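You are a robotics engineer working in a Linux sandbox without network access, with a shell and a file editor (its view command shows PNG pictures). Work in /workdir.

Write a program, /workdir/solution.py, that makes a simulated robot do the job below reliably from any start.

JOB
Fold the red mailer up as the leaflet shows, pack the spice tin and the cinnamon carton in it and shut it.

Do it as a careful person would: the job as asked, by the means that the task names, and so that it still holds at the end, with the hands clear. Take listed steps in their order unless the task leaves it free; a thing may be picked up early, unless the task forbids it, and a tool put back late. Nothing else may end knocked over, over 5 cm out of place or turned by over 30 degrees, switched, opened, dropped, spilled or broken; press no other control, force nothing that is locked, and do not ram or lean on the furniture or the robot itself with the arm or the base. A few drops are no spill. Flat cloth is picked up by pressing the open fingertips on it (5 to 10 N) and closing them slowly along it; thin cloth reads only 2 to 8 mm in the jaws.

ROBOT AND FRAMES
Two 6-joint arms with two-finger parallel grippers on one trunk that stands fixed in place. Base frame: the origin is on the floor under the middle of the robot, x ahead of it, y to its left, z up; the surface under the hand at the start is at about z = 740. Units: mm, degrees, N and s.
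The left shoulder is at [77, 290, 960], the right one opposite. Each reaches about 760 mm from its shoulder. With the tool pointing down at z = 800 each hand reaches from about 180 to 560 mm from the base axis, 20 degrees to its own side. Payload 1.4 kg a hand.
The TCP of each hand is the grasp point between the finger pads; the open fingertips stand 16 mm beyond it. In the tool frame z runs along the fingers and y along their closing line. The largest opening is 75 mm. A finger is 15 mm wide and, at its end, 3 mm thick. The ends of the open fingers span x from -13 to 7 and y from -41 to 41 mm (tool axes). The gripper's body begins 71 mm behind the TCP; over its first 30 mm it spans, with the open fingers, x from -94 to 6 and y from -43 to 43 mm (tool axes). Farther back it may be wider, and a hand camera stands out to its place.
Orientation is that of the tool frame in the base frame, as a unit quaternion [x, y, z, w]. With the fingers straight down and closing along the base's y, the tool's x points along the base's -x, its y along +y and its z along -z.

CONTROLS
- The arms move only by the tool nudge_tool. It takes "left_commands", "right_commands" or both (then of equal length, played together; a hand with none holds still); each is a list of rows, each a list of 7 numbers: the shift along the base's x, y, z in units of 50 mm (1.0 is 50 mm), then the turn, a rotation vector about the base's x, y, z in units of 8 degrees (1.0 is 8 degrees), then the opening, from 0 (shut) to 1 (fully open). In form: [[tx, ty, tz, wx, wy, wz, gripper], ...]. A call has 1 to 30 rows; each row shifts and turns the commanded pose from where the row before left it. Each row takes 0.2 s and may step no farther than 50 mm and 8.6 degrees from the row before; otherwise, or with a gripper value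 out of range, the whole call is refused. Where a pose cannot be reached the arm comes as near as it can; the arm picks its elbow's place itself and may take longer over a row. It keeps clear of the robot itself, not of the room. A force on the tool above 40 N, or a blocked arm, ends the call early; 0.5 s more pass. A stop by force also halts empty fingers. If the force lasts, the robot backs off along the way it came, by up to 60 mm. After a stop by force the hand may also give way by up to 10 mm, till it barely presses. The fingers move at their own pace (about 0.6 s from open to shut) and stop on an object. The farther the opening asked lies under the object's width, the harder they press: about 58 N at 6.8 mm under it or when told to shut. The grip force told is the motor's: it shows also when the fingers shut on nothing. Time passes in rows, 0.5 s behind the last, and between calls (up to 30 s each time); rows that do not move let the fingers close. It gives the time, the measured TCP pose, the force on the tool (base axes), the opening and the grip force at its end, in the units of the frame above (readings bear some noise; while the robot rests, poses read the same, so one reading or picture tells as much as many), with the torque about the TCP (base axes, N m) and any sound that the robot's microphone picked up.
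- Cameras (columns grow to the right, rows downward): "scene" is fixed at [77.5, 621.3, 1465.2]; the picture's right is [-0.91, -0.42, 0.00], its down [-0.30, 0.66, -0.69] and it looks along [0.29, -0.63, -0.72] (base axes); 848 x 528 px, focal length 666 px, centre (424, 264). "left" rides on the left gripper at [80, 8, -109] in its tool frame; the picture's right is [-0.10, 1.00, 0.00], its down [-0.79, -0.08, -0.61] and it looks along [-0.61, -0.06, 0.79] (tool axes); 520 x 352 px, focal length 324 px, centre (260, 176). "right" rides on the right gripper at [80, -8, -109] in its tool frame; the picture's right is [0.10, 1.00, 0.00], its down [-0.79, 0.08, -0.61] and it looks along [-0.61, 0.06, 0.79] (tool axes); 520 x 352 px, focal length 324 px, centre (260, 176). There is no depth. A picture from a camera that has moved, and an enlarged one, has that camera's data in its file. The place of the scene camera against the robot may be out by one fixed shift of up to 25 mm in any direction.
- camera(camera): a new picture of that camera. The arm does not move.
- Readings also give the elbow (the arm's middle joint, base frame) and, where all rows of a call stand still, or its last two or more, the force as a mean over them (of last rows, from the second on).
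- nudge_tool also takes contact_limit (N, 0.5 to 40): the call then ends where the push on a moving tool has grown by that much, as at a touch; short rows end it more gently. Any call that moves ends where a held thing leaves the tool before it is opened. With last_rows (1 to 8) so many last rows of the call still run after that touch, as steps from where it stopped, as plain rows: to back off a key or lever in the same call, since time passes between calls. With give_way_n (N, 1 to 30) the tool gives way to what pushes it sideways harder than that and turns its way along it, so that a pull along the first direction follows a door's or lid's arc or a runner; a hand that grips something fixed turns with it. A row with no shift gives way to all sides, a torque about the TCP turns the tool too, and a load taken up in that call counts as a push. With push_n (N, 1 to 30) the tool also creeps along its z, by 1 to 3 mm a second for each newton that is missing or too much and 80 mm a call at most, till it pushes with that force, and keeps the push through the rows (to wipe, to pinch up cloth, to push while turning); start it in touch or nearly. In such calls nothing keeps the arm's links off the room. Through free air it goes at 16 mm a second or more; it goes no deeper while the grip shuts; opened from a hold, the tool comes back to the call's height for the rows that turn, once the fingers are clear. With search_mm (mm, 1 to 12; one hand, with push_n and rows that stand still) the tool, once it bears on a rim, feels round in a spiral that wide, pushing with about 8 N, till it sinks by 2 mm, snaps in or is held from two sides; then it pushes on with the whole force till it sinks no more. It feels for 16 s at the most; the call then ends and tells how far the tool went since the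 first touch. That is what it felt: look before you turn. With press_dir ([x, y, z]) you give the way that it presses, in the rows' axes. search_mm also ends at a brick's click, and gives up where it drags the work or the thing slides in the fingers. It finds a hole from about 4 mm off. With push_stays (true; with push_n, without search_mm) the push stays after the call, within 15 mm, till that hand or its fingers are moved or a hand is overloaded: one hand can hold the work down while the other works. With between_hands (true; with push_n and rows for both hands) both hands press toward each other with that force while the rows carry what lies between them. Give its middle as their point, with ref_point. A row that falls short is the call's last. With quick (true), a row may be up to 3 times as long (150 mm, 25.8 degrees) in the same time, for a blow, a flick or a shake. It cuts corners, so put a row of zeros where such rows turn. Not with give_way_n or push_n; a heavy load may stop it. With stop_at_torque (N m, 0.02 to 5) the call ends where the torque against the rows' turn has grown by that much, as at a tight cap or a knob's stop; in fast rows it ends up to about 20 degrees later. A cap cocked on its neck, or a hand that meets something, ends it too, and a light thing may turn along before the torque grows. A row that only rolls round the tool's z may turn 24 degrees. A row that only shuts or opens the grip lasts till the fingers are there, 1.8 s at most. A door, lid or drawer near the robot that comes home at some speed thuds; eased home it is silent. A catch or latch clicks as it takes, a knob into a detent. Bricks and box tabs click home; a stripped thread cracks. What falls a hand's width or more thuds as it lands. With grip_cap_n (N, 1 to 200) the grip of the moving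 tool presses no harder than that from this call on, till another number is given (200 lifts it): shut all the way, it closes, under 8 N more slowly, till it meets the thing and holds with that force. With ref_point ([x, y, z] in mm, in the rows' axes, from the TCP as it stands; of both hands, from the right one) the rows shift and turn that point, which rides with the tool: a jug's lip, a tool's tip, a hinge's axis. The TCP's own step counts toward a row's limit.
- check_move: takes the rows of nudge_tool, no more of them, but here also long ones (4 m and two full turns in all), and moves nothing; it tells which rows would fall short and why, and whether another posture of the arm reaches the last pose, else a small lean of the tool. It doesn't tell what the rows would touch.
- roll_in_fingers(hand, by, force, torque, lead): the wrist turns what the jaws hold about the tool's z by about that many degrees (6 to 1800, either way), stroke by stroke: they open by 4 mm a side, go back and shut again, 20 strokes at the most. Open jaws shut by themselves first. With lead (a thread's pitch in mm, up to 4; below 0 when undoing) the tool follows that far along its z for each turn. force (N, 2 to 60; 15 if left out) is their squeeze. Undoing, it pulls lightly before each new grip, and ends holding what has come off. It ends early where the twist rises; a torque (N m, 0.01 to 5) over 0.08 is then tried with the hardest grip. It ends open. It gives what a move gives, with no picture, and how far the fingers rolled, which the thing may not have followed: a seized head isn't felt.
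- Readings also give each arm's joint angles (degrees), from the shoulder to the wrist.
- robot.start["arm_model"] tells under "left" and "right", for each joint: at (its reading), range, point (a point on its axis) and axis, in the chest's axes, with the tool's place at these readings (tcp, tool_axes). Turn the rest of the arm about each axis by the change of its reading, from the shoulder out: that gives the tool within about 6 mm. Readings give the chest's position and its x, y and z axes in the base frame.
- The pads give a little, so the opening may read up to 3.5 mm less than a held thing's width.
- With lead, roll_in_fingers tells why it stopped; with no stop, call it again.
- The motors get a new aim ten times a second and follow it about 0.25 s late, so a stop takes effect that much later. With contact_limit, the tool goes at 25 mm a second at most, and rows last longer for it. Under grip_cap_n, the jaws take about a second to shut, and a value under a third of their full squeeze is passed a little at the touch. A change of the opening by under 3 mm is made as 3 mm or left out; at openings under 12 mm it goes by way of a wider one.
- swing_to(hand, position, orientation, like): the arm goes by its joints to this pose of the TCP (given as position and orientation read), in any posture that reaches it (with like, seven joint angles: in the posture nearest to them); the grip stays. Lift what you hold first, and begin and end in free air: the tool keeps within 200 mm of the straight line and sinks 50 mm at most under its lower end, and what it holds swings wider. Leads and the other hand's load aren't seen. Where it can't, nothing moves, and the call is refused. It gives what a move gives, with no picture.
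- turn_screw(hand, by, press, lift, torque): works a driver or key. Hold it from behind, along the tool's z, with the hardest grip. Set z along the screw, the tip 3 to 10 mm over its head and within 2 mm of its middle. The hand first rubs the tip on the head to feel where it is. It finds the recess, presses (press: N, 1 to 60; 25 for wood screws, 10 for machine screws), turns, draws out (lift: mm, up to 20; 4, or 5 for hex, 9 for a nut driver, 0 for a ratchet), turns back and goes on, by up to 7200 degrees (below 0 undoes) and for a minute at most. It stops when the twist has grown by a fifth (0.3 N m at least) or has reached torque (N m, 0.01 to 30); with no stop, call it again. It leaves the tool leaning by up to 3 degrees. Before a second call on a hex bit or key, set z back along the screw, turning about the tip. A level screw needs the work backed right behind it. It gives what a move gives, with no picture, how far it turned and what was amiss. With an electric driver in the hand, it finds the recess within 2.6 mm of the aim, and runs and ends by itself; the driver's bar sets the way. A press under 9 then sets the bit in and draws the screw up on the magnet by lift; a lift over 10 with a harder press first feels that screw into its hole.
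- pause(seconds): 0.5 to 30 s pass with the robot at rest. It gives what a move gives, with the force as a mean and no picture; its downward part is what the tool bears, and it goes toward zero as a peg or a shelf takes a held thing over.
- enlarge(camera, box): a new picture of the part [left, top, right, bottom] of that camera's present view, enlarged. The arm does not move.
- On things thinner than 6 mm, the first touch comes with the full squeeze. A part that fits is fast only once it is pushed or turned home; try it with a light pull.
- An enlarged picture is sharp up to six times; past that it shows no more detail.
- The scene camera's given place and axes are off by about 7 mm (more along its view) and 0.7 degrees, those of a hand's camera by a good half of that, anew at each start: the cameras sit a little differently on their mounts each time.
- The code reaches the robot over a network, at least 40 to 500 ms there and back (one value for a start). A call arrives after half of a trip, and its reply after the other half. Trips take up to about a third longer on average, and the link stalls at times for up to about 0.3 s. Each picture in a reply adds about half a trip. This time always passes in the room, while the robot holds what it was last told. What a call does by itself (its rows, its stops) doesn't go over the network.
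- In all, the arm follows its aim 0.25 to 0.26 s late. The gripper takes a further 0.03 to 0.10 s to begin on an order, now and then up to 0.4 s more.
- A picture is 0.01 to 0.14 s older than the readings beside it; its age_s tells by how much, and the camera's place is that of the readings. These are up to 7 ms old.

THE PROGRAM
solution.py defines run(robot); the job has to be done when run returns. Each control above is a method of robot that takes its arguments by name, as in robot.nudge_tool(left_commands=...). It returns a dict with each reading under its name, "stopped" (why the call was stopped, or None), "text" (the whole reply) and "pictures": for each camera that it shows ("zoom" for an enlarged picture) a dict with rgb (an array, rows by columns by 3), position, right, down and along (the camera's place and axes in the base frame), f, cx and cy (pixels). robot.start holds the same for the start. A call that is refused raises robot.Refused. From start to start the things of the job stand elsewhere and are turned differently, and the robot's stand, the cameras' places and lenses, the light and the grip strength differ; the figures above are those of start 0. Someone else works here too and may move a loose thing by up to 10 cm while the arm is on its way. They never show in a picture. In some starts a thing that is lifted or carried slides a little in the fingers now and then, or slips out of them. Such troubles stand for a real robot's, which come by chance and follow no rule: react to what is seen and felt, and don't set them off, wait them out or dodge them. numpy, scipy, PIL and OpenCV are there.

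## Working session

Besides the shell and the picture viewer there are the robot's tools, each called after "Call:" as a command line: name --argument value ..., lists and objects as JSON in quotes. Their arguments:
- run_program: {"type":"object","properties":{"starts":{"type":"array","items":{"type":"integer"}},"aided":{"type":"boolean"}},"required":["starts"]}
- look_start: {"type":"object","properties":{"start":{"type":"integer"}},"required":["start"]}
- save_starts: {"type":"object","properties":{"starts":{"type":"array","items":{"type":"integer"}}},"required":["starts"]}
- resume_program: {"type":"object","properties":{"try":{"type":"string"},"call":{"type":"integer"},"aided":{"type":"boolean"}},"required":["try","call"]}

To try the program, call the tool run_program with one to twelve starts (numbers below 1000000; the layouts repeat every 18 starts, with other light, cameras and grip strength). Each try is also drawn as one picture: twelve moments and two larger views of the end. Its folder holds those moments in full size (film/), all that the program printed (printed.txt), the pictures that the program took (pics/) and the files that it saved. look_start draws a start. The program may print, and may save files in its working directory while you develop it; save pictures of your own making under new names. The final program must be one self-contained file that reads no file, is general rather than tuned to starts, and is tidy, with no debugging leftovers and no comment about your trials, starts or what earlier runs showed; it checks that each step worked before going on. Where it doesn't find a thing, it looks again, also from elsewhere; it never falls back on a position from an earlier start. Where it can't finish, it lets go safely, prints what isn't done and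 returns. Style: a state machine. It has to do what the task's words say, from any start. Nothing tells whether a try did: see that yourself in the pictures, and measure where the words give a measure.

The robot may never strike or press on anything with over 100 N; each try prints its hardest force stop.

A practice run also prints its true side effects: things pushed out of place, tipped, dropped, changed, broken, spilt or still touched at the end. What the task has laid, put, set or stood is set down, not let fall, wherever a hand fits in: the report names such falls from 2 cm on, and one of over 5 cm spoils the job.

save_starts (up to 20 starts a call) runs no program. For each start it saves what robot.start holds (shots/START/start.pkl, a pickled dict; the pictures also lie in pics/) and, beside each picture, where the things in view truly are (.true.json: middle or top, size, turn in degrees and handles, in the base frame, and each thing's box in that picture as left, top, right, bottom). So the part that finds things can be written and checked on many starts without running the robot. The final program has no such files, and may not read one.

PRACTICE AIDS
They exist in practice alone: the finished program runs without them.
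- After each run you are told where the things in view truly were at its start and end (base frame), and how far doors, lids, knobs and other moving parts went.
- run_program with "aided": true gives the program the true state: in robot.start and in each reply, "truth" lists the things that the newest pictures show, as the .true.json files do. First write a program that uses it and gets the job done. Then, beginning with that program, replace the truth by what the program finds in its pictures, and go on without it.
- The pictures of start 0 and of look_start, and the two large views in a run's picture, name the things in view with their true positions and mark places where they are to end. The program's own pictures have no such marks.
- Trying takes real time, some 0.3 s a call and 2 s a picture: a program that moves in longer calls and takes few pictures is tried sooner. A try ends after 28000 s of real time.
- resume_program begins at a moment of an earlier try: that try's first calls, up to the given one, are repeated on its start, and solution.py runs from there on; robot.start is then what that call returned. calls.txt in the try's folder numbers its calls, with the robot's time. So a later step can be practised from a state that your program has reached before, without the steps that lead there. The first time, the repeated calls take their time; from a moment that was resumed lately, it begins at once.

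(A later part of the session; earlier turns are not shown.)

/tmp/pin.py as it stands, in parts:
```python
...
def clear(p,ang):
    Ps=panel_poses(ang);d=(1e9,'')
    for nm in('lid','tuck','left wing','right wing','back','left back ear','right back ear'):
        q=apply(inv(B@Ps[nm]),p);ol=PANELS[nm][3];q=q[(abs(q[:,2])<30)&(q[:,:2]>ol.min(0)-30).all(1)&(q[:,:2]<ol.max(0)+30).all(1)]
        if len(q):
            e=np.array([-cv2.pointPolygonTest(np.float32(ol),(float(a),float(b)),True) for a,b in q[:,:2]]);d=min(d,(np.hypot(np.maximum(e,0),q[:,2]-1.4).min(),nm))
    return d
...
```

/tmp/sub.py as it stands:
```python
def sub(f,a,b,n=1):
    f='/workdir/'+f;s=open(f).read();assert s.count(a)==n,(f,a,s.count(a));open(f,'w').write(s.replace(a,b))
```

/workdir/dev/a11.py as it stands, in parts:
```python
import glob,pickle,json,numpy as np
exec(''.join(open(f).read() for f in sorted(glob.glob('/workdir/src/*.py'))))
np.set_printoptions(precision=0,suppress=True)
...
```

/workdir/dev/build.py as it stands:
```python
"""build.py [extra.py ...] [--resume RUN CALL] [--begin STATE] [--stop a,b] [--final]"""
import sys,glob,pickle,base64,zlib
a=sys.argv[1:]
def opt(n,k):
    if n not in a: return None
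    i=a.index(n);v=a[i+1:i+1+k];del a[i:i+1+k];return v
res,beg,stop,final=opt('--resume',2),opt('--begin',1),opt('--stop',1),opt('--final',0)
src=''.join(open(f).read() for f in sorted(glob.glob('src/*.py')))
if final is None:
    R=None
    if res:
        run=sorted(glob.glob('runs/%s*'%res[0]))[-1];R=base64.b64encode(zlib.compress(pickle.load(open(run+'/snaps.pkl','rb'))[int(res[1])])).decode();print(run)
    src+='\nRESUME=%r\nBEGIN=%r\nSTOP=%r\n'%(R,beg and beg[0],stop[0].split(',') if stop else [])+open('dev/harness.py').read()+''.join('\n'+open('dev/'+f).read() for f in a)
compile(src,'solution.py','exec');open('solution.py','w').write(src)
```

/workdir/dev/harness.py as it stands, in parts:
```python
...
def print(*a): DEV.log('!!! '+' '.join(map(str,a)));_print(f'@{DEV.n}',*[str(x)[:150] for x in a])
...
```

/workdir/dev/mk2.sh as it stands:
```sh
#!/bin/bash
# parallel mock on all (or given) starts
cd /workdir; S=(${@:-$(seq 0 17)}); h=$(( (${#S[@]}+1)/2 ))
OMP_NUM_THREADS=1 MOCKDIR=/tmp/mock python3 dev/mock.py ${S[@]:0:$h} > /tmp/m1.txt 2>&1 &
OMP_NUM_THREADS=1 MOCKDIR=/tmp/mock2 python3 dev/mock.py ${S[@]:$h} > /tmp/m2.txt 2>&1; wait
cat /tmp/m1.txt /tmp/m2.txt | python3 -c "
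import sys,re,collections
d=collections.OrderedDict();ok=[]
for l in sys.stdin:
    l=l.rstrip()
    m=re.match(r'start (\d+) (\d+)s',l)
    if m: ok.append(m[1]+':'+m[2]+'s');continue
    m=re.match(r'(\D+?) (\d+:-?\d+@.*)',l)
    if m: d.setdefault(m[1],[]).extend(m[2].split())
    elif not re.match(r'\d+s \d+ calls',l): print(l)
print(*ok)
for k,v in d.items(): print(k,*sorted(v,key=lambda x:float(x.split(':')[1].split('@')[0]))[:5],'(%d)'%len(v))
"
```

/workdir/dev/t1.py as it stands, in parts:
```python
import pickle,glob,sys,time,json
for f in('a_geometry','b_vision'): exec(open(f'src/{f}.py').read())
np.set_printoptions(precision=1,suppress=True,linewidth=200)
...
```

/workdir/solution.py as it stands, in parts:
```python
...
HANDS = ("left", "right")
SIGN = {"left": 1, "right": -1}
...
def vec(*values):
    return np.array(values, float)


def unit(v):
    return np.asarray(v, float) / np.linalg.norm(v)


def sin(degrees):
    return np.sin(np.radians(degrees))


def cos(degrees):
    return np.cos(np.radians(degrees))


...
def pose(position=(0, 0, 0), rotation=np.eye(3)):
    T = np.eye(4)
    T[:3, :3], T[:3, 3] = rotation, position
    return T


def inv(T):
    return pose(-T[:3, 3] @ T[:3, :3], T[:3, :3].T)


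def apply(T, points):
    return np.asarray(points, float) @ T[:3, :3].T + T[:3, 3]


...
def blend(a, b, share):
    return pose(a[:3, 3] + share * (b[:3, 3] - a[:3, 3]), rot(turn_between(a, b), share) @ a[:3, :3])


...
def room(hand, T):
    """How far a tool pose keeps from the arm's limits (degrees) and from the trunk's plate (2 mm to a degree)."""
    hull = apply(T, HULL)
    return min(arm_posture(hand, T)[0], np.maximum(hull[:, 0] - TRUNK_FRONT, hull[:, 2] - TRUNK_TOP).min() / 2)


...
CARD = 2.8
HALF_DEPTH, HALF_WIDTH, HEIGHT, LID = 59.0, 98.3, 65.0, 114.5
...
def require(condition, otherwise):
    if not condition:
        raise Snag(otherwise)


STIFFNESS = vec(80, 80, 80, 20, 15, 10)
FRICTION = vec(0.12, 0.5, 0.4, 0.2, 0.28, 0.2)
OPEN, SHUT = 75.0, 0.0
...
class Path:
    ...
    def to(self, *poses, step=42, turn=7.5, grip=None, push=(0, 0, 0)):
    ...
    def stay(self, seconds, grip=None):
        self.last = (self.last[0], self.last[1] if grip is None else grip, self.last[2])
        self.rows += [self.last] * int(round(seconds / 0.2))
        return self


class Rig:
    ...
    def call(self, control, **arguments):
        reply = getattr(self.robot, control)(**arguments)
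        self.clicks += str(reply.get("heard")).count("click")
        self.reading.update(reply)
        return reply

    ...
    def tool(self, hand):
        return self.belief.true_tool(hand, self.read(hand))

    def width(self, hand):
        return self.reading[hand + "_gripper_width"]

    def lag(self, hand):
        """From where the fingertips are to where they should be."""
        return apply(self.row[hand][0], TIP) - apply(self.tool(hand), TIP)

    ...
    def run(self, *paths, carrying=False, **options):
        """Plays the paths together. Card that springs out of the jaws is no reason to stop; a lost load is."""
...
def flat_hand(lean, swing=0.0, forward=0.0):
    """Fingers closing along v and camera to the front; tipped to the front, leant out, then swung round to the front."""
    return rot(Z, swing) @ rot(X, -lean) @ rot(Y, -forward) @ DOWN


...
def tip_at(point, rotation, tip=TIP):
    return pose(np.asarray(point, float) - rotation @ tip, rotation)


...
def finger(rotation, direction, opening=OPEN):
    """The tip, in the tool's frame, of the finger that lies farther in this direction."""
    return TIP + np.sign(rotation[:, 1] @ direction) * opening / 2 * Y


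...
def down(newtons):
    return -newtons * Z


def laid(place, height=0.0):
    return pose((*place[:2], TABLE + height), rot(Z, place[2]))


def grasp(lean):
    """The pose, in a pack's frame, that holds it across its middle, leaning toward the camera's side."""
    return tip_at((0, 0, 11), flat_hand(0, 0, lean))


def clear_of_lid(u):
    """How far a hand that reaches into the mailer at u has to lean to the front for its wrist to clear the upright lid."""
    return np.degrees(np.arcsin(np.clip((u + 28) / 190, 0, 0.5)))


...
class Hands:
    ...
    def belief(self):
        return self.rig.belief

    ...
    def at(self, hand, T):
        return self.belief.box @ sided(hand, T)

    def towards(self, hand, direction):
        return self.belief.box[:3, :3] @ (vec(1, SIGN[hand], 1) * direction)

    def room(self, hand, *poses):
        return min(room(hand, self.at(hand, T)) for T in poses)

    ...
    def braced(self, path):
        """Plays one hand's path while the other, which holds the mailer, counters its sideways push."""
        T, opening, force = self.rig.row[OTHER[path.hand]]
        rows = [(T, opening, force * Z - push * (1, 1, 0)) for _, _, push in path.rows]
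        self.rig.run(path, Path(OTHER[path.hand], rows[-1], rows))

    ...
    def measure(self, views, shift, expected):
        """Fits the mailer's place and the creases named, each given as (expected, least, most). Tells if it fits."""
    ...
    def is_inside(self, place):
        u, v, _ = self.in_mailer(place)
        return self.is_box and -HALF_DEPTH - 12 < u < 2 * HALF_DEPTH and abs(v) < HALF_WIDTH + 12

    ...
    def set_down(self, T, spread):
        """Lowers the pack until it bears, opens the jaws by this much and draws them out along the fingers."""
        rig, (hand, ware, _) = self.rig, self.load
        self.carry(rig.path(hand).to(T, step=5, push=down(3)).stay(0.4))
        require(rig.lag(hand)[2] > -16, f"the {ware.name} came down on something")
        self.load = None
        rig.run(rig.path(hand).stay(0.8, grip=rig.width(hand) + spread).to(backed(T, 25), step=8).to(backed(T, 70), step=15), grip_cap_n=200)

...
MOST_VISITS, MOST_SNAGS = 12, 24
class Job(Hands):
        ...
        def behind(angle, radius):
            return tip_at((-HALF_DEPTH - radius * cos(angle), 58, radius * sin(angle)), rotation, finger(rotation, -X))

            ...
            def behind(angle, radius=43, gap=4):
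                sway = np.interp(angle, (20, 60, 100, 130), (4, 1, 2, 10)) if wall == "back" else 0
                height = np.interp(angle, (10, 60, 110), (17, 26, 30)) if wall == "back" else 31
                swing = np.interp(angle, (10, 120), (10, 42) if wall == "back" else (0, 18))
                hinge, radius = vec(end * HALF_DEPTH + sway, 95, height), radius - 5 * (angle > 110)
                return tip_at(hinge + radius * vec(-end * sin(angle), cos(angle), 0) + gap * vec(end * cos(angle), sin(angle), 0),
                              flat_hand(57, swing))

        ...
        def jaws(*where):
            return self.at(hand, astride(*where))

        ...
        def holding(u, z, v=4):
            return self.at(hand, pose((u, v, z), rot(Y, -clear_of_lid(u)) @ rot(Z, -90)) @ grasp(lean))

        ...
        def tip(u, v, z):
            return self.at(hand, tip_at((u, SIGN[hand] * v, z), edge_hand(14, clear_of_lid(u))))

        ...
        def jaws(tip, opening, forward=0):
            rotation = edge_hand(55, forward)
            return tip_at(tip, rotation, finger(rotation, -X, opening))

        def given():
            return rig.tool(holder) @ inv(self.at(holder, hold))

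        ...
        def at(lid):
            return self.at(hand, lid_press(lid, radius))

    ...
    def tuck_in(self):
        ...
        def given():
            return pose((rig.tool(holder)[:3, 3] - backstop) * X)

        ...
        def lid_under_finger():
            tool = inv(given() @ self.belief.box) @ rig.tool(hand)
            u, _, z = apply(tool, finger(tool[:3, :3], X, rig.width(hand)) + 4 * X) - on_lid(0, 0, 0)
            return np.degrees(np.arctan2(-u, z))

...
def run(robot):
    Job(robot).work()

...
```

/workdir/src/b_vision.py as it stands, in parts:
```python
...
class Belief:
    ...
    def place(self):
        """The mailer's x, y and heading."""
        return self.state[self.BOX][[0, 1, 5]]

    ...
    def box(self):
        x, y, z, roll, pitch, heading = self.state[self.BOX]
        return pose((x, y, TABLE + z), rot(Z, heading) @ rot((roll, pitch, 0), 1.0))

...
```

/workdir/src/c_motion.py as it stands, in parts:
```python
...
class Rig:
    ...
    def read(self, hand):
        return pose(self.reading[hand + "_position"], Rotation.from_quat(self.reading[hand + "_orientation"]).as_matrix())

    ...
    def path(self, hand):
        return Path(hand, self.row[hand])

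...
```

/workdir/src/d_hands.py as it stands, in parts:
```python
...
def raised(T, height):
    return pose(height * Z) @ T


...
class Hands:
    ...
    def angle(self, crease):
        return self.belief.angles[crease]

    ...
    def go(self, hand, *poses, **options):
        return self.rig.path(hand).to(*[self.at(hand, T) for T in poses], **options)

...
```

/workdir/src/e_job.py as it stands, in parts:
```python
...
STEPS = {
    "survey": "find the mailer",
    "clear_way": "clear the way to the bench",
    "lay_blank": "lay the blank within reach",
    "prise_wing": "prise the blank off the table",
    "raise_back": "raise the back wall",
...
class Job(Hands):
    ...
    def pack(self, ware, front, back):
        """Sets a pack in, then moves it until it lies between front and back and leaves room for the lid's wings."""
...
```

```bash
cd /workdir; cp -r src /tmp/src_095; python3 -c "import black" 2>&1; python3 -c "import yapf" 2>&1; python3 -c "import autopep8" 2>&1; awk 'length>120{print FILENAME":"FNR": "$0}' src/*.py
```

```text
Traceback (most recent call last):
  File "<string>", line 1, in <module>
    import black
ModuleNotFoundError: No module named 'black'
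Traceback (most recent call last):
  File "<string>", line 1, in <module>
    import yapf
ModuleNotFoundError: No module named 'yapf'
Traceback (most recent call last):
  File "<string>", line 1, in <module>
    import autopep8
ModuleNotFoundError: No module named 'autopep8'
src/b_vision.py:227:         """Fits the mailer's silhouette to the picture. Gives how many of its edge points agree; a poor fit is dropped."""
src/b_vision.py:270:         """Takes the crease's angle that explains the pictures best. With an outer wall goes the curl of the flap beyond it."""
src/b_vision.py:282:         """The place, within this shift and turn of the middle, where the mailer as folded explains the pictures best."""
src/b_wares.py:16:     The levels tell how far its tint lies above the table's, everywhere and at its best: on the table, and in the mailer.
src/b_wares.py:39:         count, labels = cv2.connectedComponents(cv2.morphologyEx(np.uint8(tint > weak), cv2.MORPH_CLOSE, np.ones((5, 5))))
src/b_wares.py:55:         best = min((least_squares(misfit, (*middle, heading + turn), loss="soft_l1") for turn in (0, 90)), key=lambda fit: fit.cost)
src/c_motion.py:75:         return pose(self.reading[hand + "_position"], Rotation.from_quat(self.reading[hand + "_orientation"]).as_matrix())
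src/c_motion.py:94:             self.aim[hand] = blend(aim, pose((aim + read - wanted)[:3, 3], read[:3, :3] @ wanted[:3, :3].T @ aim[:3, :3]), 0.8)
src/c_motion.py:108:         """The motors' aims for these rows: offset so that the soft joints overcome their friction and exert the force."""
src/c_motion.py:116:             for point, axis, offset in reversed(list(zip(points, axes, np.degrees(torques / STIFFNESS) + FRICTION * sense))):
src/c_motion.py:143:         reply = self.call("nudge_tool", **{hand + "_commands": np.array(commands[hand]).tolist() for hand in rows}, **options)
src/c_motion.py:154:             self.aim[hand] = pose(blend(before[hand], aims[hand], shares[0])[:3, 3], blend(before[hand], aims[hand], shares[1])[:3, :3])
src/d_hands.py:17:     """Fingers closing along v and camera to the front; tipped to the front, leant out, then swung round to the front."""
src/d_hands.py:99:     """How far a hand that reaches into the mailer at u has to lean to the front for its wrist to clear the upright lid."""
src/d_hands.py:118:     """With the flat blank at this place: the hand nearer to a wing, how far it tips back to prise it, and the room left."""
src/d_hands.py:120:         return min(room(hand, laid(place) @ sided(hand, tip_at((190, 110, 12), flat_hand(-rock, 0, tip_back)))) for rock in (0, 22))
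src/d_hands.py:122:     hand = min(HANDS, key=lambda side: np.linalg.norm(apply(laid(place), (190, SIGN[side] * 143, 0))[:2] - (77, SIGN[side] * 290)))
src/d_hands.py:220:             ways = [[backed(start, back), raised(backed(start, back), up)] for back in (70, 35, 0) for up in (90, 50, 20)]
src/d_hands.py:226:         """The pose beside the mailer from which a hand's camera sees all of it, and in which the hand is out of the way."""
src/d_hands.py:248:         counts = [shift > 40 and belief.fit(view, belief.search_place([view], belief.place, 42, 6)) or belief.fit(view) for view in views]
src/d_hands.py:258:         require(self.measure(views, shift, expected) or self.measure(views, 30, expected), "the mailer is not where it should be")
src/d_hands.py:271:         rig.run(*[self.swing(hand, pose((x, middle + SIGN[hand] * y, z), flat_hand(0, SIGN[hand] * yaw)), grip=OPEN) for hand in HANDS])
src/d_hands.py:292:         """Pinches the front wall upright and presses the mailer down on the bench; the other hand then lets go of it."""
src/d_hands.py:317:         """One open finger pins the card, the other pinches a flat flap's edge and rocks it up; it stays a little raised."""
src/d_hands.py:330:             rig.run(rig.path(hand).to(raised(pinching(first, OPEN), 10), step=8).to(raised(pinching(first, OPEN), 3), step=5))
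src/d_hands.py:348:                 rig.try_run(rig.path(hand).to(pinching(start, OPEN), push=down(18)).to(pinching(start, bite), push=down(18), grip=bite - 3)
src/d_hands.py:370:         self.rig.run(self.rig.path(hand).stay(0.4, grip=OPEN).to(self.at(hand, outside), self.at(hand, pose((-60, 30, 0)) @ outside)))
src/d_hands.py:397:         """Brings a hand's camera over a place, or this far aside from it to shift any glare, and gives what it sees of the pack."""
src/d_hands.py:434:                 if misfit < tolerance * (2.4 if self.is_inside(place) else 1) and np.linalg.norm((place - aim)[:2]) < 45:
src/d_hands.py:440:         """Presses shut fingertips on a pack that is hard to get at and draws it clear. Gives where it should then be."""
src/d_hands.py:448:         self.rig.run(self.swing(hand, raised(touch, 40), grip=SHUT).to(raised(touch, 8), step=15).to(touch, step=4, push=down(5))
src/d_hands.py:453:         """Finds a pack and, where it lies too far out or too near the box, draws it clear. Gives its place and the hand."""
src/d_hands.py:489:         rig.run(rig.path(hand).stay(0.8, grip=rig.width(hand) + spread).to(backed(T, 25), step=8).to(backed(T, 70), step=15), grip_cap_n=200)
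src/e_job.py:34:     """The state machine. A state does one of the STEPS and checks it; it gives the next state where that is out of turn."""
src/e_job.py:59:         """Where the flat blank is to lie: moved no more than it has to be, and hardly beyond the edges of where it lay."""
src/e_job.py:63:         options = [vec(x, place[1] + shift, place[2] * share) for x in np.arange(self.far_edge - 280, self.near_edge + 34, -15)
src/e_job.py:68:         """The ground that the blank and the fingers pass over on the way to the bench: rectangles by pose, middle and half size."""
src/e_job.py:82:             free = min(ware.clearance(spot, sweep) - 35, abs(v).min() - 205, *[np.hypot(*(spot - other)[:2]) - 120 for other in others])
src/e_job.py:83:             return min(free, room(hand, laid(spot) @ grasp(lean)), room(hand, laid(spot, 45) @ grasp(lean))) if free > 0 else free
src/e_job.py:107:         self.rig.run(*[self.swing(hand, self.at(hand, tip_at((-10, 130, 150), self.unturned(hand) @ edge_hand(15)))) for hand in HANDS])
src/e_job.py:110:         """Both hands press on small flat panels, far apart, and drag the mailer. It trails, so they go a little farther."""
src/e_job.py:113:             points = [(190, 112), (0, 131)] if SIGN[hand] * self.belief.place[2] > 0 and self.angle("back") < 5 else [(0, 131)]
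src/e_job.py:114:             options = [standing(*point, self.unturned(hand) @ edge_hand(14, forward)) for point in points for forward in (0, 15, -12)]
src/e_job.py:145:         fan = next((f for f in (0, 10, 20, 30, 40) if self.room(hand, tip_at((195, 100, 32), flat_hand(54, 0, f))) > 12), 48)
src/e_job.py:153:         rig.run(self.go(hand, scoop(0, 154, 3), step=5).to(self.at(hand, scoop(0, 130, 3)), self.at(hand, scoop(0, 102, 6)), step=8))
src/e_job.py:173:         options = [tip_at((HALF_DEPTH + radius * cos(angle), v, radius * sin(angle)), flat_hand(lean, swing + more)) for more in range(0, 21, 4)]
src/e_job.py:177:         """While the other hand plays the path that pins the blank, a fingertip swings the lid and the back wall to this angle."""
src/e_job.py:179:         rig.run(self.go(hand, tip_at((50, 190, 140), flat_hand(30, 15)), grip=SHUT).to(self.behind_lid(first, 175)), pinning)
src/e_job.py:201:         """Presses the back wall far over the floor: the side walls only roll over its ears once it stays upright by itself."""
src/e_job.py:218:         rig.run(self.go(hand, self.wing_hold(95, -10), step=15).stay(0.6).stay(0.6, grip=OPEN).to(self.at(hand, leant), step=20)
src/e_job.py:238:         path = self.go(hand, raised(behind(4, 74), 50), raised(behind(4, 74), 10)).to(self.at(hand, behind(4, 72)), step=5)
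src/e_job.py:282:                 return tip_at(hinge + radius * vec(-end * sin(angle), cos(angle), 0) + gap * vec(end * cos(angle), sin(angle), 0),
src/e_job.py:288:                 path.to(self.at(hand, behind(angle)), step=14, push=self.towards(hand, -3 * vec(end * cos(angle), sin(angle), 0)))
src/e_job.py:292:             rig.run(self.go(hand, behind(115), behind(85), behind(65, 44, 20), tip_at((end * 10, 185, 50), flat_hand(57, 10))))
src/e_job.py:325:                 self.go(hand, astride(246, 110, 45), astride(246, 30, 45), grip=SHUT).to(self.at(hand, astride(244, 12, 45)), step=10))
src/e_job.py:331:             path.to(self.at(hand, astride(HALF_WIDTH + 105 * cos(angle), 105 * sin(angle), 50, opening)), step=12, grip=opening,
src/e_job.py:342:         """One finger rolls the flap over the ears while the other keeps the outer wall upright, and levers its tabs home."""
src/e_job.py:349:         for roll, lean, opening, newtons in ((22, 56, 58, 4), (45, 56, 59, 5), (68, 46, 59, 5), (90, 32, 57, 4), (106, 25, 53, 4),
src/e_job.py:350:                                              (122, 17, 46, 4), (137, 9, 38, 3), (152, 2, 29, 2), (163, 2, 20, 0), (172, 5, 13, 0)):
src/e_job.py:434:         The tin goes to the middle. The carton goes behind it, and is let go before the front finger wedges the tin forward.
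src/e_job.py:456:         self.set_down(holding(depth, CARD + gap + max(rig.lag(hand)[2], 0) + ware.width / 2 * sin(clear_of_lid(depth))), 5)
src/e_job.py:461:         """Shut fingertips come down at a point in the mailer and move level from there, pressing down with this force."""
src/e_job.py:466:         rig.run(rig.path(hand).to(tip(0, SIGN[hand] * 30, 120), tip(*start[:2], 45), grip=SHUT).to(tip(*start), step=8, push=down(newtons))
src/e_job.py:467:                 .to(tip(*end), step=4, push=down(newtons) + self.belief.box[:3, :2] @ unit(shift) * (0.5 + 0.7 * newtons)).stay(0.4))
src/e_job.py:468:         rig.run(rig.path(hand).to(tip(*end[:2], 45), step=12).to(tip(0, SIGN[hand] * 30, 120), self.at(hand, self.lookout(hand))))
src/e_job.py:517:         rig.run(self.go(holder, self.turning_over(), backed(hold, 105), grip=50), self.go(hand, jaws(crease + (35, 130, 46), 0), grip=SHUT))
src/e_job.py:528:             self.braced(rig.path(hand).to(given() @ T, step=8, grip=opening, push=self.towards(hand, newtons * upright_by(goal + 78))))
src/e_job.py:529:             u, _, z = apply(inv(given() @ self.belief.box) @ rig.tool(hand), finger(T[:3, :3], -X, rig.width(hand))) - crease
src/e_job.py:536:         rig.run(rig.path(holder).stay(0.6, grip=50).to(*[self.at(holder, T) for T in (backed(hold, 105), self.turning_over())]))
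src/e_job.py:557:             u, opening = (u, HALF_DEPTH + np.interp(angle, (0, 50, 100, 145), (8, 18, 18, 8)) - u) if angle < 160 else (48, 14)
src/e_job.py:559:                     push=self.towards(hand, -4 * sin(min(angle * 2, 90)) * (angle < 140) * vec(cos(angle), sin(angle), 0)))
src/e_job.py:565:         rig.run(self.go(hand, free, grip=OPEN, step=9).to(*[self.at(hand, T) for T in (backed(free, 120), self.turning_over())]), grip_cap_n=200)
src/e_job.py:577:         """The fold between lid and tuck flap goes deep into the open jaws, which bear down on it and bend the lid over."""
src/e_job.py:582:             return tip_at(on_lid(lid, LID + CARD / 2, 55, CARD / 2 + gap), rotation, finger(rotation, X) * Y + (6, 0, back - 71))
src/e_job.py:590:         rig.run(self.go(hand, cradle(44), push=down(2)).to(self.at(hand, cradle(26, 6, 5)), turn=4).to(self.at(hand, cradle(26, 8, 125)), step=25))
src/e_job.py:605:         """The pose that has one fingertip on the lid and one on the tuck flap, both as far from the fold, and its opening."""
src/e_job.py:614:         """The jaws straddle the fold and squeeze the tuck flap inward, then bring the lid down; a finger backs the box."""
src/e_job.py:617:         rig.run(self.go(holder, self.lookout(holder), *backing, grip=SHUT).to(self.at(holder, pose(-18 * X) @ backing[-1]), step=5),
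src/e_job.py:628:             self.braced(rig.path(hand).to(given() @ self.at(hand, T), step=6, turn=4, grip=opening, push=inward + extra))
src/e_job.py:636:         rig.run(self.go(hand, raised(start, 50), grip=min(opening + 12, OPEN)).to(self.at(hand, raised(start, 8)), step=12))
src/e_job.py:707:         """Runs the present state, or first recovers from a snag in it, and gives the next; None when the job is done."""
src/e_job.py:722:                 require(self.visits[self.state] < MOST_VISITS and self.snags < MOST_SNAGS, f"too many tries to {STEPS[self.state]}")
```

```bash
cd /workdir; cat > /tmp/e5.py <<'E'
import sys; sys.path.insert(0,'/tmp')
from sub import sub
for f,a,b in [
('b_vision',"Fits the mailer's silhouette to the picture. Gives how many of its edge points agree; a poor fit is dropped.","Fits the mailer's silhouette to the picture. Gives how many edge points agree; a poor fit is dropped."),
('b_vision',"Takes the crease's angle that explains the pictures best. With an outer wall goes the curl of the flap beyond it.","Takes the crease's angle that explains the pictures best; for an outer wall, the flap's curl as well."),
('b_vision',"The place, within this shift and turn of the middle, where the mailer as folded explains the pictures best.","The place, within this shift and turn of the middle, where the mailer explains the pictures best."),
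('b_wares',"The levels tell how far its tint lies above the table's, everywhere and at its best: on the table, and in the mailer.","The levels tell how far its tint lies above the table's, at least and at best: on the table, and in the mailer."),
('c_motion',"The motors' aims for these rows: offset so that the soft joints overcome their friction and exert the force.","The motors' aims for these rows, offset so that the soft joints overcome friction and exert the force."),
('d_hands',"Fingers closing along v and camera to the front; tipped to the front, leant out, then swung round to the front.","Fingers closing along v, camera to the front; tipped to the front, leant out, then swung round to the front."),
('d_hands',"How far a hand that reaches into the mailer at u has to lean to the front for its wrist to clear the upright lid.","How far a hand that reaches into the mailer at u has to lean to the front to clear the upright lid."),
('d_hands',"With the flat blank at this place: the hand nearer to a wing, how far it tips back to prise it, and the room left.","For the flat blank at this place: the hand nearer to a wing, how far it tips back there, and the room left."),
('d_hands',"The pose beside the mailer from which a hand's camera sees all of it, and in which the hand is out of the way.","The pose beside the mailer in which a hand is out of the way and its camera sees all of it."),
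('d_hands',"Pinches the front wall upright and presses the mailer down on the bench; the other hand then lets go of it.","Pinches the front wall upright and presses the mailer down on the bench; the other hand then lets go."),
('d_hands',"One open finger pins the card, the other pinches a flat flap's edge and rocks it up; it stays a little raised.","One open finger pins the card, the other pinches a flap's edge and rocks it up; it stays a little raised."),
('d_hands',"Brings a hand's camera over a place, or this far aside from it to shift any glare, and gives what it sees of the pack.","Gives what a hand's camera sees of the pack from over a place, or from this far aside to shift any glare."),
('d_hands',"Presses shut fingertips on a pack that is hard to get at and draws it clear. Gives where it should then be.","Presses shut fingertips on a pack that is hard to get at and draws it clear. Gives its new place."),
('d_hands',"Finds a pack and, where it lies too far out or too near the box, draws it clear. Gives its place and the hand.","Finds a pack and draws it clear if it lies too far out or too near the box. Gives its place and the hand."),
('e_job',"The state machine. A state does one of the STEPS and checks it; it gives the next state where that is out of turn.","The state machine. A state does one of the STEPS and checks it; it names the next one if that is out of turn."),
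('e_job',"Where the flat blank is to lie: moved no more than it has to be, and hardly beyond the edges of where it lay.","Where the flat blank is to lie: moved no more than need be, and hardly beyond the edges of where it lay."),
('e_job',"The ground that the blank and the fingers pass over on the way to the bench: rectangles by pose, middle and half size.","The ground that the blank and the fingers pass over, as rectangles: pose, middle and half size."),
('e_job',"Both hands press on small flat panels, far apart, and drag the mailer. It trails, so they go a little farther.","Both hands press on flat panels, far apart, and drag the mailer. It trails, so they go a little farther."),
('e_job',"While the other hand plays the path that pins the blank, a fingertip swings the lid and the back wall to this angle.","While the other hand pins the blank, a fingertip swings the lid and the back wall to this angle."),
('e_job',"Presses the back wall far over the floor: the side walls only roll over its ears once it stays upright by itself.","Presses the back wall far over the floor: the side walls only roll over its ears if it stays upright."),
('e_job',"One finger rolls the flap over the ears while the other keeps the outer wall upright, and levers its tabs home.","One finger rolls the flap over the ears, the other keeps the outer wall upright; then the tabs go home."),
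('e_job',"The tin goes to the middle. The carton goes behind it, and is let go before the front finger wedges the tin forward.","The tin goes to the middle. The carton goes behind it, and is let go before a finger wedges the tin forward."),
('e_job',"Shut fingertips come down at a point in the mailer and move level from there, pressing down with this force.","Shut fingertips come down at a point in the mailer and move level from there, pressing with this force."),
('e_job',"The fold between lid and tuck flap goes deep into the open jaws, which bear down on it and bend the lid over.","The fold between lid and tuck flap goes deep into the open jaws, which bear down and bend the lid over."),
('e_job',"The pose that has one fingertip on the lid and one on the tuck flap, both as far from the fold, and its opening.","The pose and the opening that put one fingertip on the lid and one on the tuck flap, as far from the fold."),
('e_job',"The jaws straddle the fold and squeeze the tuck flap inward, then bring the lid down; a finger backs the box.","The jaws straddle the fold, squeeze the tuck flap inward and bring the lid down; a finger backs the box."),
('e_job',"Runs the present state, or first recovers from a snag in it, and gives the next; None when the job is done.","Runs the present state, or first recovers from a snag in it, and gives the next; None at the end."),
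]: sub(f'src/{f}.py',a,b)
E
python3 /tmp/e5.py; cp -r src /tmp/src_prewrap; cat > dev/wrap.py <<'E'
"""wraps long lines of src/*.py at a shallow bracket depth"""
import glob,io,tokenize,ast
W=120
def once(text,skip):
    lines=text.split('\n');toks=list(tokenize.generate_tokens(io.StringIO(text).readline));stack=[];cands={};fs=0
    for i,t in enumerate(toks):
        if t.type==getattr(tokenize,'FSTRING_START',-1): fs+=1
        if t.type==getattr(tokenize,'FSTRING_END',-1): fs-=1
        if stack and not fs and i and toks[i-1].end[0]==t.start[0]:
            p=toks[i-1];kind=None
            if p.string==',' and t.string not in')]}': kind=3 if toks[i+1].string=='=' and toks[i-2].string!=')' else 1.5
            elif t.string=='.' and p.string==')' and toks[i+1].string in('to','stay'): kind=1
            elif t.string in('for','if','else','or','and') and t.type==tokenize.NAME: kind=0.5
            elif t.string in('+','@') and p.string not in'(,=': kind=4
            if kind: cands.setdefault(t.start[0],[]).append((t.start[1],stack[-1],len(stack),kind))
        if t.type==tokenize.OP and not fs:
            if t.string in'([{': stack.append(t.end[1])
            elif t.string in')]}': stack.pop()
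    for n,l in enumerate(lines,1):
        if len(l)>W and l not in skip:
            ok=[(d*3+k+abs(c-(len(l)+ind)/2)/40,c,ind) for c,ind,d,k in cands.get(n,[]) if len(l[:c].rstrip())<=W and ind+len(l)-c<=W and ind<70]
            if not ok: skip.add(l);print('MANUAL',l);return text
            _,c,ind=min(ok);lines[n-1]=l[:c].rstrip()+'\n'+' '*ind+l[c:];return '\n'.join(lines)
for f in sorted(glob.glob('src/*.py')):
    s=o=open(f).read();skip=set()
    while (r:=once(s,skip)) is not None: s=r
    assert ast.dump(ast.parse(s))==ast.dump(ast.parse(o));open(f,'w').write(s)
E
python3 dev/wrap.py; diff -r /tmp/src_prewrap src | grep '^>' | cut -c3-
```

```text
        count, labels = cv2.connectedComponents(cv2.morphologyEx(np.uint8(tint > weak),
                                                                 cv2.MORPH_CLOSE, np.ones((5, 5))))
        best = min((least_squares(misfit, (*middle, heading + turn), loss="soft_l1") for turn in (0, 90)),
                   key=lambda fit: fit.cost)
        return pose(self.reading[hand + "_position"],
                    Rotation.from_quat(self.reading[hand + "_orientation"]).as_matrix())
            self.aim[hand] = blend(aim, pose((aim + read - wanted)[:3, 3],
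                                             read[:3, :3] @ wanted[:3, :3].T @ aim[:3, :3]), 0.8)
            for point, axis, offset in reversed(list(zip(points, axes,
                                                         np.degrees(torques / STIFFNESS) + FRICTION * sense))):
        reply = self.call("nudge_tool",
                          **{hand + "_commands": np.array(commands[hand]).tolist() for hand in rows}, **options)
            self.aim[hand] = pose(blend(before[hand], aims[hand], shares[0])[:3, 3],
                                  blend(before[hand], aims[hand], shares[1])[:3, :3])
        return min(room(hand, laid(place) @ sided(hand, tip_at((190, 110, 12), flat_hand(-rock, 0, tip_back))))
                   for rock in (0, 22))
    hand = min(HANDS, key=lambda side: np.linalg.norm(apply(laid(place),
                                                            (190, SIGN[side] * 143, 0))[:2] - (77, SIGN[side] * 290)))
            ways = [[backed(start, back), raised(backed(start, back), up)]
                    for back in (70, 35, 0) for up in (90, 50, 20)]
        counts = [shift > 40 and belief.fit(view, belief.search_place([view], belief.place, 42, 6))
                  or belief.fit(view) for view in views]
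        require(self.measure(views, shift, expected)
                or self.measure(views, 30, expected), "the mailer is not where it should be")
        rig.run(*[self.swing(hand, pose((x, middle + SIGN[hand] * y, z), flat_hand(0, SIGN[hand] * yaw)), grip=OPEN)
                  for hand in HANDS])
            rig.run(rig.path(hand).to(raised(pinching(first, OPEN), 10), step=8)
                    .to(raised(pinching(first, OPEN), 3), step=5))
                rig.try_run(rig.path(hand).to(pinching(start, OPEN), push=down(18))
                            .to(pinching(start, bite), push=down(18), grip=bite - 3)
        self.rig.run(self.rig.path(hand).stay(0.4, grip=OPEN)
                     .to(self.at(hand, outside), self.at(hand, pose((-60, 30, 0)) @ outside)))
                if misfit < tolerance * (2.4 if self.is_inside(place)
                                         else 1) and np.linalg.norm((place - aim)[:2]) < 45:
        self.rig.run(self.swing(hand, raised(touch, 40), grip=SHUT)
                     .to(raised(touch, 8), step=15).to(touch, step=4, push=down(5))
        rig.run(rig.path(hand).stay(0.8, grip=rig.width(hand) + spread)
                .to(backed(T, 25), step=8).to(backed(T, 70), step=15), grip_cap_n=200)
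        options = [vec(x, place[1] + shift, place[2] * share)
                   for x in np.arange(self.far_edge - 280, self.near_edge + 34, -15)
            free = min(ware.clearance(spot, sweep) - 35, abs(v).min() - 205,
                       *[np.hypot(*(spot - other)[:2]) - 120 for other in others])
            return min(free, room(hand, laid(spot) @ grasp(lean)),
                       room(hand, laid(spot, 45) @ grasp(lean))) if free > 0 else free
        self.rig.run(*[self.swing(hand, self.at(hand, tip_at((-10, 130, 150), self.unturned(hand) @ edge_hand(15))))
                       for hand in HANDS])
            points = [(190, 112),
                      (0, 131)] if SIGN[hand] * self.belief.place[2] > 0 and self.angle("back") < 5 else [(0, 131)]
            options = [standing(*point, self.unturned(hand) @ edge_hand(14, forward))
                       for point in points for forward in (0, 15, -12)]
        fan = next((f for f in (0, 10, 20, 30, 40)
                    if self.room(hand, tip_at((195, 100, 32), flat_hand(54, 0, f))) > 12), 48)
        rig.run(self.go(hand, scoop(0, 154, 3), step=5)
                .to(self.at(hand, scoop(0, 130, 3)), self.at(hand, scoop(0, 102, 6)), step=8))
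        options = [tip_at((HALF_DEPTH + radius * cos(angle), v, radius * sin(angle)), flat_hand(lean, swing + more))
                   for more in range(0, 21, 4)]
        rig.run(self.go(hand, tip_at((50, 190, 140), flat_hand(30, 15)), grip=SHUT)
                .to(self.behind_lid(first, 175)), pinning)
        rig.run(self.go(hand, self.wing_hold(95, -10), step=15).stay(0.6)
                .stay(0.6, grip=OPEN).to(self.at(hand, leant), step=20)
        path = self.go(hand, raised(behind(4, 74), 50),
                       raised(behind(4, 74), 10)).to(self.at(hand, behind(4, 72)), step=5)
                return tip_at(hinge + radius * vec(-end * sin(angle), cos(angle), 0)
                              + gap * vec(end * cos(angle), sin(angle), 0),
                path.to(self.at(hand, behind(angle)),
                        step=14, push=self.towards(hand, -3 * vec(end * cos(angle), sin(angle), 0)))
            rig.run(self.go(hand, behind(115), behind(85), behind(65, 44, 20),
                            tip_at((end * 10, 185, 50), flat_hand(57, 10))))
                self.go(hand, astride(246, 110, 45), astride(246, 30, 45), grip=SHUT)
                .to(self.at(hand, astride(244, 12, 45)), step=10))
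            path.to(self.at(hand, astride(HALF_WIDTH + 105 * cos(angle), 105 * sin(angle), 50, opening)),
                    step=12, grip=opening,
        for roll, lean, opening, newtons in ((22, 56, 58, 4), (45, 56, 59, 5),
                                             (68, 46, 59, 5), (90, 32, 57, 4), (106, 25, 53, 4),
                                             (122, 17, 46, 4), (137, 9, 38, 3),
                                             (152, 2, 29, 2), (163, 2, 20, 0), (172, 5, 13, 0)):
        self.set_down(holding(depth, CARD + gap + max(rig.lag(hand)[2], 0) + ware.width / 2 * sin(clear_of_lid(depth))),
                      5)
        rig.run(rig.path(hand).to(tip(0, SIGN[hand] * 30, 120), tip(*start[:2], 45), grip=SHUT)
                .to(tip(*start), step=8, push=down(newtons))
                .to(tip(*end), step=4,
                    push=down(newtons) + self.belief.box[:3, :2] @ unit(shift) * (0.5 + 0.7 * newtons)).stay(0.4))
        rig.run(rig.path(hand).to(tip(*end[:2], 45), step=12)
                .to(tip(0, SIGN[hand] * 30, 120), self.at(hand, self.lookout(hand))))
        rig.run(self.go(holder, self.turning_over(), backed(hold, 105), grip=50),
                self.go(hand, jaws(crease + (35, 130, 46), 0), grip=SHUT))
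            self.braced(rig.path(hand).to(given() @ T, step=8, grip=opening,
                                          push=self.towards(hand, newtons * upright_by(goal + 78))))
            u, _, z = apply(inv(given() @ self.belief.box) @ rig.tool(hand),
                            finger(T[:3, :3], -X, rig.width(hand))) - crease
        rig.run(rig.path(holder).stay(0.6, grip=50)
                .to(*[self.at(holder, T) for T in (backed(hold, 105), self.turning_over())]))
            u, opening = (u, HALF_DEPTH + np.interp(angle, (0, 50, 100, 145),
                                                    (8, 18, 18, 8)) - u) if angle < 160 else (48, 14)
                    push=self.towards(hand,
                                      -4 * sin(min(angle * 2, 90)) * (angle < 140) * vec(cos(angle), sin(angle), 0)))
        rig.run(self.go(hand, free, grip=OPEN, step=9)
                .to(*[self.at(hand, T) for T in (backed(free, 120), self.turning_over())]), grip_cap_n=200)
            return tip_at(on_lid(lid, LID + CARD / 2, 55, CARD / 2 + gap),
                          rotation, finger(rotation, X) * Y + (6, 0, back - 71))
        rig.run(self.go(hand, cradle(44), push=down(2)).to(self.at(hand, cradle(26, 6, 5)), turn=4)
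                .to(self.at(hand, cradle(26, 8, 125)), step=25))
        rig.run(self.go(holder, self.lookout(holder), *backing, grip=SHUT)
                .to(self.at(holder, pose(-18 * X) @ backing[-1]), step=5),
            self.braced(rig.path(hand)
                        .to(given() @ self.at(hand, T), step=6, turn=4, grip=opening, push=inward + extra))
        rig.run(self.go(hand, raised(start, 50), grip=min(opening + 12, OPEN))
                .to(self.at(hand, raised(start, 8)), step=12))
                require(self.visits[self.state] < MOST_VISITS
                        and self.snags < MOST_SNAGS, f"too many tries to {STEPS[self.state]}")
```

```bash
cd /workdir; cat > /tmp/e6.py <<'E'
import sys,re
def sub(f,a,b):
    f='/workdir/src/'+f+'.py';s=open(f).read();pat=r'\s+'.join(map(re.escape,a.split()));m=re.findall(pat,s);assert len(m)==1,(f,a,len(m));open(f,'w').write(s.replace(m[0],b))
sub('b_wares','count, labels = cv2.connectedComponents(cv2.morphologyEx(np.uint8(tint > weak), cv2.MORPH_CLOSE, np.ones((5, 5))))',
'''tinted = cv2.morphologyEx(np.uint8(tint > weak), cv2.MORPH_CLOSE, np.ones((5, 5)))
        count, labels = cv2.connectedComponents(tinted)''')
sub('c_motion','self.aim[hand] = blend(aim, pose((aim + read - wanted)[:3, 3], read[:3, :3] @ wanted[:3, :3].T @ aim[:3, :3]), 0.8)',
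'''actual = pose((aim + read - wanted)[:3, 3], read[:3, :3] @ wanted[:3, :3].T @ aim[:3, :3])
            self.aim[hand] = blend(aim, actual, 0.8)''')
sub('c_motion','for point, axis, offset in reversed(list(zip(points, axes, np.degrees(torques / STIFFNESS) + FRICTION * sense))):',
'''offsets = np.degrees(torques / STIFFNESS) + FRICTION * sense
            for point, axis, offset in reversed(list(zip(points, axes, offsets))):''')
sub('c_motion','reply = self.call("nudge_tool", **{hand + "_commands": np.array(commands[hand]).tolist() for hand in rows}, **options)',
'''commands = {hand + "_commands": np.array(commands[hand]).tolist() for hand in rows}
        reply = self.call("nudge_tool", **commands, **options)''')
sub('d_hands','hand = min(HANDS, key=lambda side: np.linalg.norm(apply(laid(place), (190, SIGN[side] * 143, 0))[:2] - (77, SIGN[side] * 290)))',
'''wings = {side: apply(laid(place), (190, SIGN[side] * 143, 0))[:2] for side in HANDS}
    hand = min(HANDS, key=lambda side: np.linalg.norm(wings[side] - (77, SIGN[side] * 290)))''')
sub('d_hands','require(self.measure(views, shift, expected) or self.measure(views, 30, expected), "the mailer is not where it should be")',
'''require(self.measure(views, shift, expected) or self.measure(views, 30, expected),
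                "the mailer is not where it should be")''')
sub('d_hands','if misfit < tolerance * (2.4 if self.is_inside(place) else 1) and np.linalg.norm((place - aim)[:2]) < 45:',
'''fits = misfit < tolerance * (2.4 if self.is_inside(place) else 1)
                if fits and np.linalg.norm((place - aim)[:2]) < 45:''')
sub('e_job','return min(free, room(hand, laid(spot) @ grasp(lean)), room(hand, laid(spot, 45) @ grasp(lean))) if free > 0 else free',
'''return min(free, *[room(hand, laid(spot, z) @ grasp(lean)) for z in (0, 45)]) if free > 0 else free''')
sub('e_job','points = [(190, 112), (0, 131)] if SIGN[hand] * self.belief.place[2] > 0 and self.angle("back") < 5 else [(0, 131)]',
'''wing_is_near = SIGN[hand] * self.belief.place[2] > 0 and self.angle("back") < 5
            points = [(190, 112), (0, 131)] if wing_is_near else [(0, 131)]''')
sub('e_job','''path = self.go(hand, raised(behind(4, 74), 50), raised(behind(4, 74), 10)).to(self.at(hand, behind(4, 72)), step=5) path.to(self.at(hand, behind(5, 56)), step=8)''',
'''path = self.go(hand, raised(behind(4, 74), 50), raised(behind(4, 74), 10))
        path.to(self.at(hand, behind(4, 72)), step=5).to(self.at(hand, behind(5, 56)), step=8)''')
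sub('e_job','''return tip_at(hinge + radius * vec(-end * sin(angle), cos(angle), 0) + gap * vec(end * cos(angle), sin(angle), 0), flat_hand(57, swing))''',
'''along, across = vec(-end * sin(angle), cos(angle), 0), vec(end * cos(angle), sin(angle), 0)
                return tip_at(hinge + radius * along + gap * across, flat_hand(57, swing))''')
sub('e_job','''path.to(self.at(hand, behind(angle)), step=14, push=self.towards(hand, -3 * vec(end * cos(angle), sin(angle), 0)))''',
'''path.to(self.at(hand, behind(angle)), step=14,
                        push=self.towards(hand, -3 * vec(end * cos(angle), sin(angle), 0)))''')
sub('e_job','''step=12, grip=opening, push=self.towards(hand, 2.5''','''step=12, grip=opening, push=self.towards(hand, 2.5''')
sub('e_job','''for roll, lean, opening, newtons in ((22, 56, 58, 4), (45, 56, 59, 5), (68, 46, 59, 5), (90, 32, 57, 4), (106, 25, 53, 4), (122, 17, 46, 4), (137, 9, 38, 3), (152, 2, 29, 2), (163, 2, 20, 0), (172, 5, 13, 0)):''',
'''for roll, lean, opening, newtons in (
                (22, 56, 58, 4), (45, 56, 59, 5), (68, 46, 59, 5), (90, 32, 57, 4), (106, 25, 53, 4),
                (122, 17, 46, 4), (137, 9, 38, 3), (152, 2, 29, 2), (163, 2, 20, 0), (172, 5, 13, 0)):''')
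sub('e_job','''self.set_down(holding(depth, CARD + gap + max(rig.lag(hand)[2], 0) + ware.width / 2 * sin(clear_of_lid(depth))), 5)''',
'''height = CARD + gap + max(rig.lag(hand)[2], 0) + ware.width / 2 * sin(clear_of_lid(depth))
        self.set_down(holding(depth, height), 5)''')
sub('e_job','''rig.run(rig.path(hand).to(tip(0, SIGN[hand] * 30, 120), tip(*start[:2], 45), grip=SHUT) .to(tip(*start), step=8, push=down(newtons)) .to(tip(*end), step=4, push=down(newtons) + self.belief.box[:3, :2] @ unit(shift) * (0.5 + 0.7 * newtons)).stay(0.4))''',
'''push = down(newtons) + self.belief.box[:3, :2] @ unit(shift) * (0.5 + 0.7 * newtons)
        rig.run(rig.path(hand).to(tip(0, SIGN[hand] * 30, 120), tip(*start[:2], 45), grip=SHUT)
                .to(tip(*start), step=8, push=down(newtons)).to(tip(*end), step=4, push=push).stay(0.4))''')
sub('e_job','''u, _, z = apply(inv(given() @ self.belief.box) @ rig.tool(hand), finger(T[:3, :3], -X, rig.width(hand))) - crease''',
'''tool = inv(given() @ self.belief.box) @ rig.tool(hand)
            u, _, z = apply(tool, finger(T[:3, :3], -X, rig.width(hand))) - crease''')
sub('e_job','''u, opening = (u, HALF_DEPTH + np.interp(angle, (0, 50, 100, 145), (8, 18, 18, 8)) - u) if angle < 160 else (48, 14) path.to(self.at(hand, jaws(u, v, opening)), step=10, grip=opening, push=self.towards(hand, -4 * sin(min(angle * 2, 90)) * (angle < 140) * vec(cos(angle), sin(angle), 0)))''',
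'''rear = HALF_DEPTH + np.interp(angle, (0, 50, 100, 145), (8, 18, 18, 8))
            u, opening = (u, rear - u) if angle < 160 else (48, 14)
            push = -4 * sin(min(angle * 2, 90)) * (angle < 140) * vec(cos(angle), sin(angle), 0)
            path.to(self.at(hand, jaws(u, v, opening)), step=10, grip=opening, push=self.towards(hand, push))''')
sub('e_job','''self.braced(rig.path(hand) .to(given() @ self.at(hand, T), step=6, turn=4, grip=opening, push=inward + extra))''',
'''goal = given() @ self.at(hand, T)
            self.braced(rig.path(hand).to(goal, step=6, turn=4, grip=opening, push=inward + extra))''')
sub('e_job','''require(self.visits[self.state] < MOST_VISITS and self.snags < MOST_SNAGS, f"too many tries to {STEPS[self.state]}")''',
'''require(self.visits[self.state] < MOST_VISITS and self.snags < MOST_SNAGS,
                        f"too many tries to {STEPS[self.state]}")''')
E
python3 /tmp/e6.py; awk 'length>120{print FILENAME":"FNR": "$0}' src/*.py; python3 dev/build.py; dev/mk2.sh 3 12 | cut -c1-150 | head -6; python3 dev/build.py --final; wc -l solution.py; cp -r src /tmp/src_096
```

```text
start 3 @385 The mailer is folded, packed and shut.
again {'crease_back': 4, 'pack_carton': 3}
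start 12 @373 The mailer is folded, packed and shut.
again {'crease_back': 4, 'pack_carton': 3}

raise_front/scoop_front left plate 3:1@159 12:2@147 (2)
2040 solution.py
```

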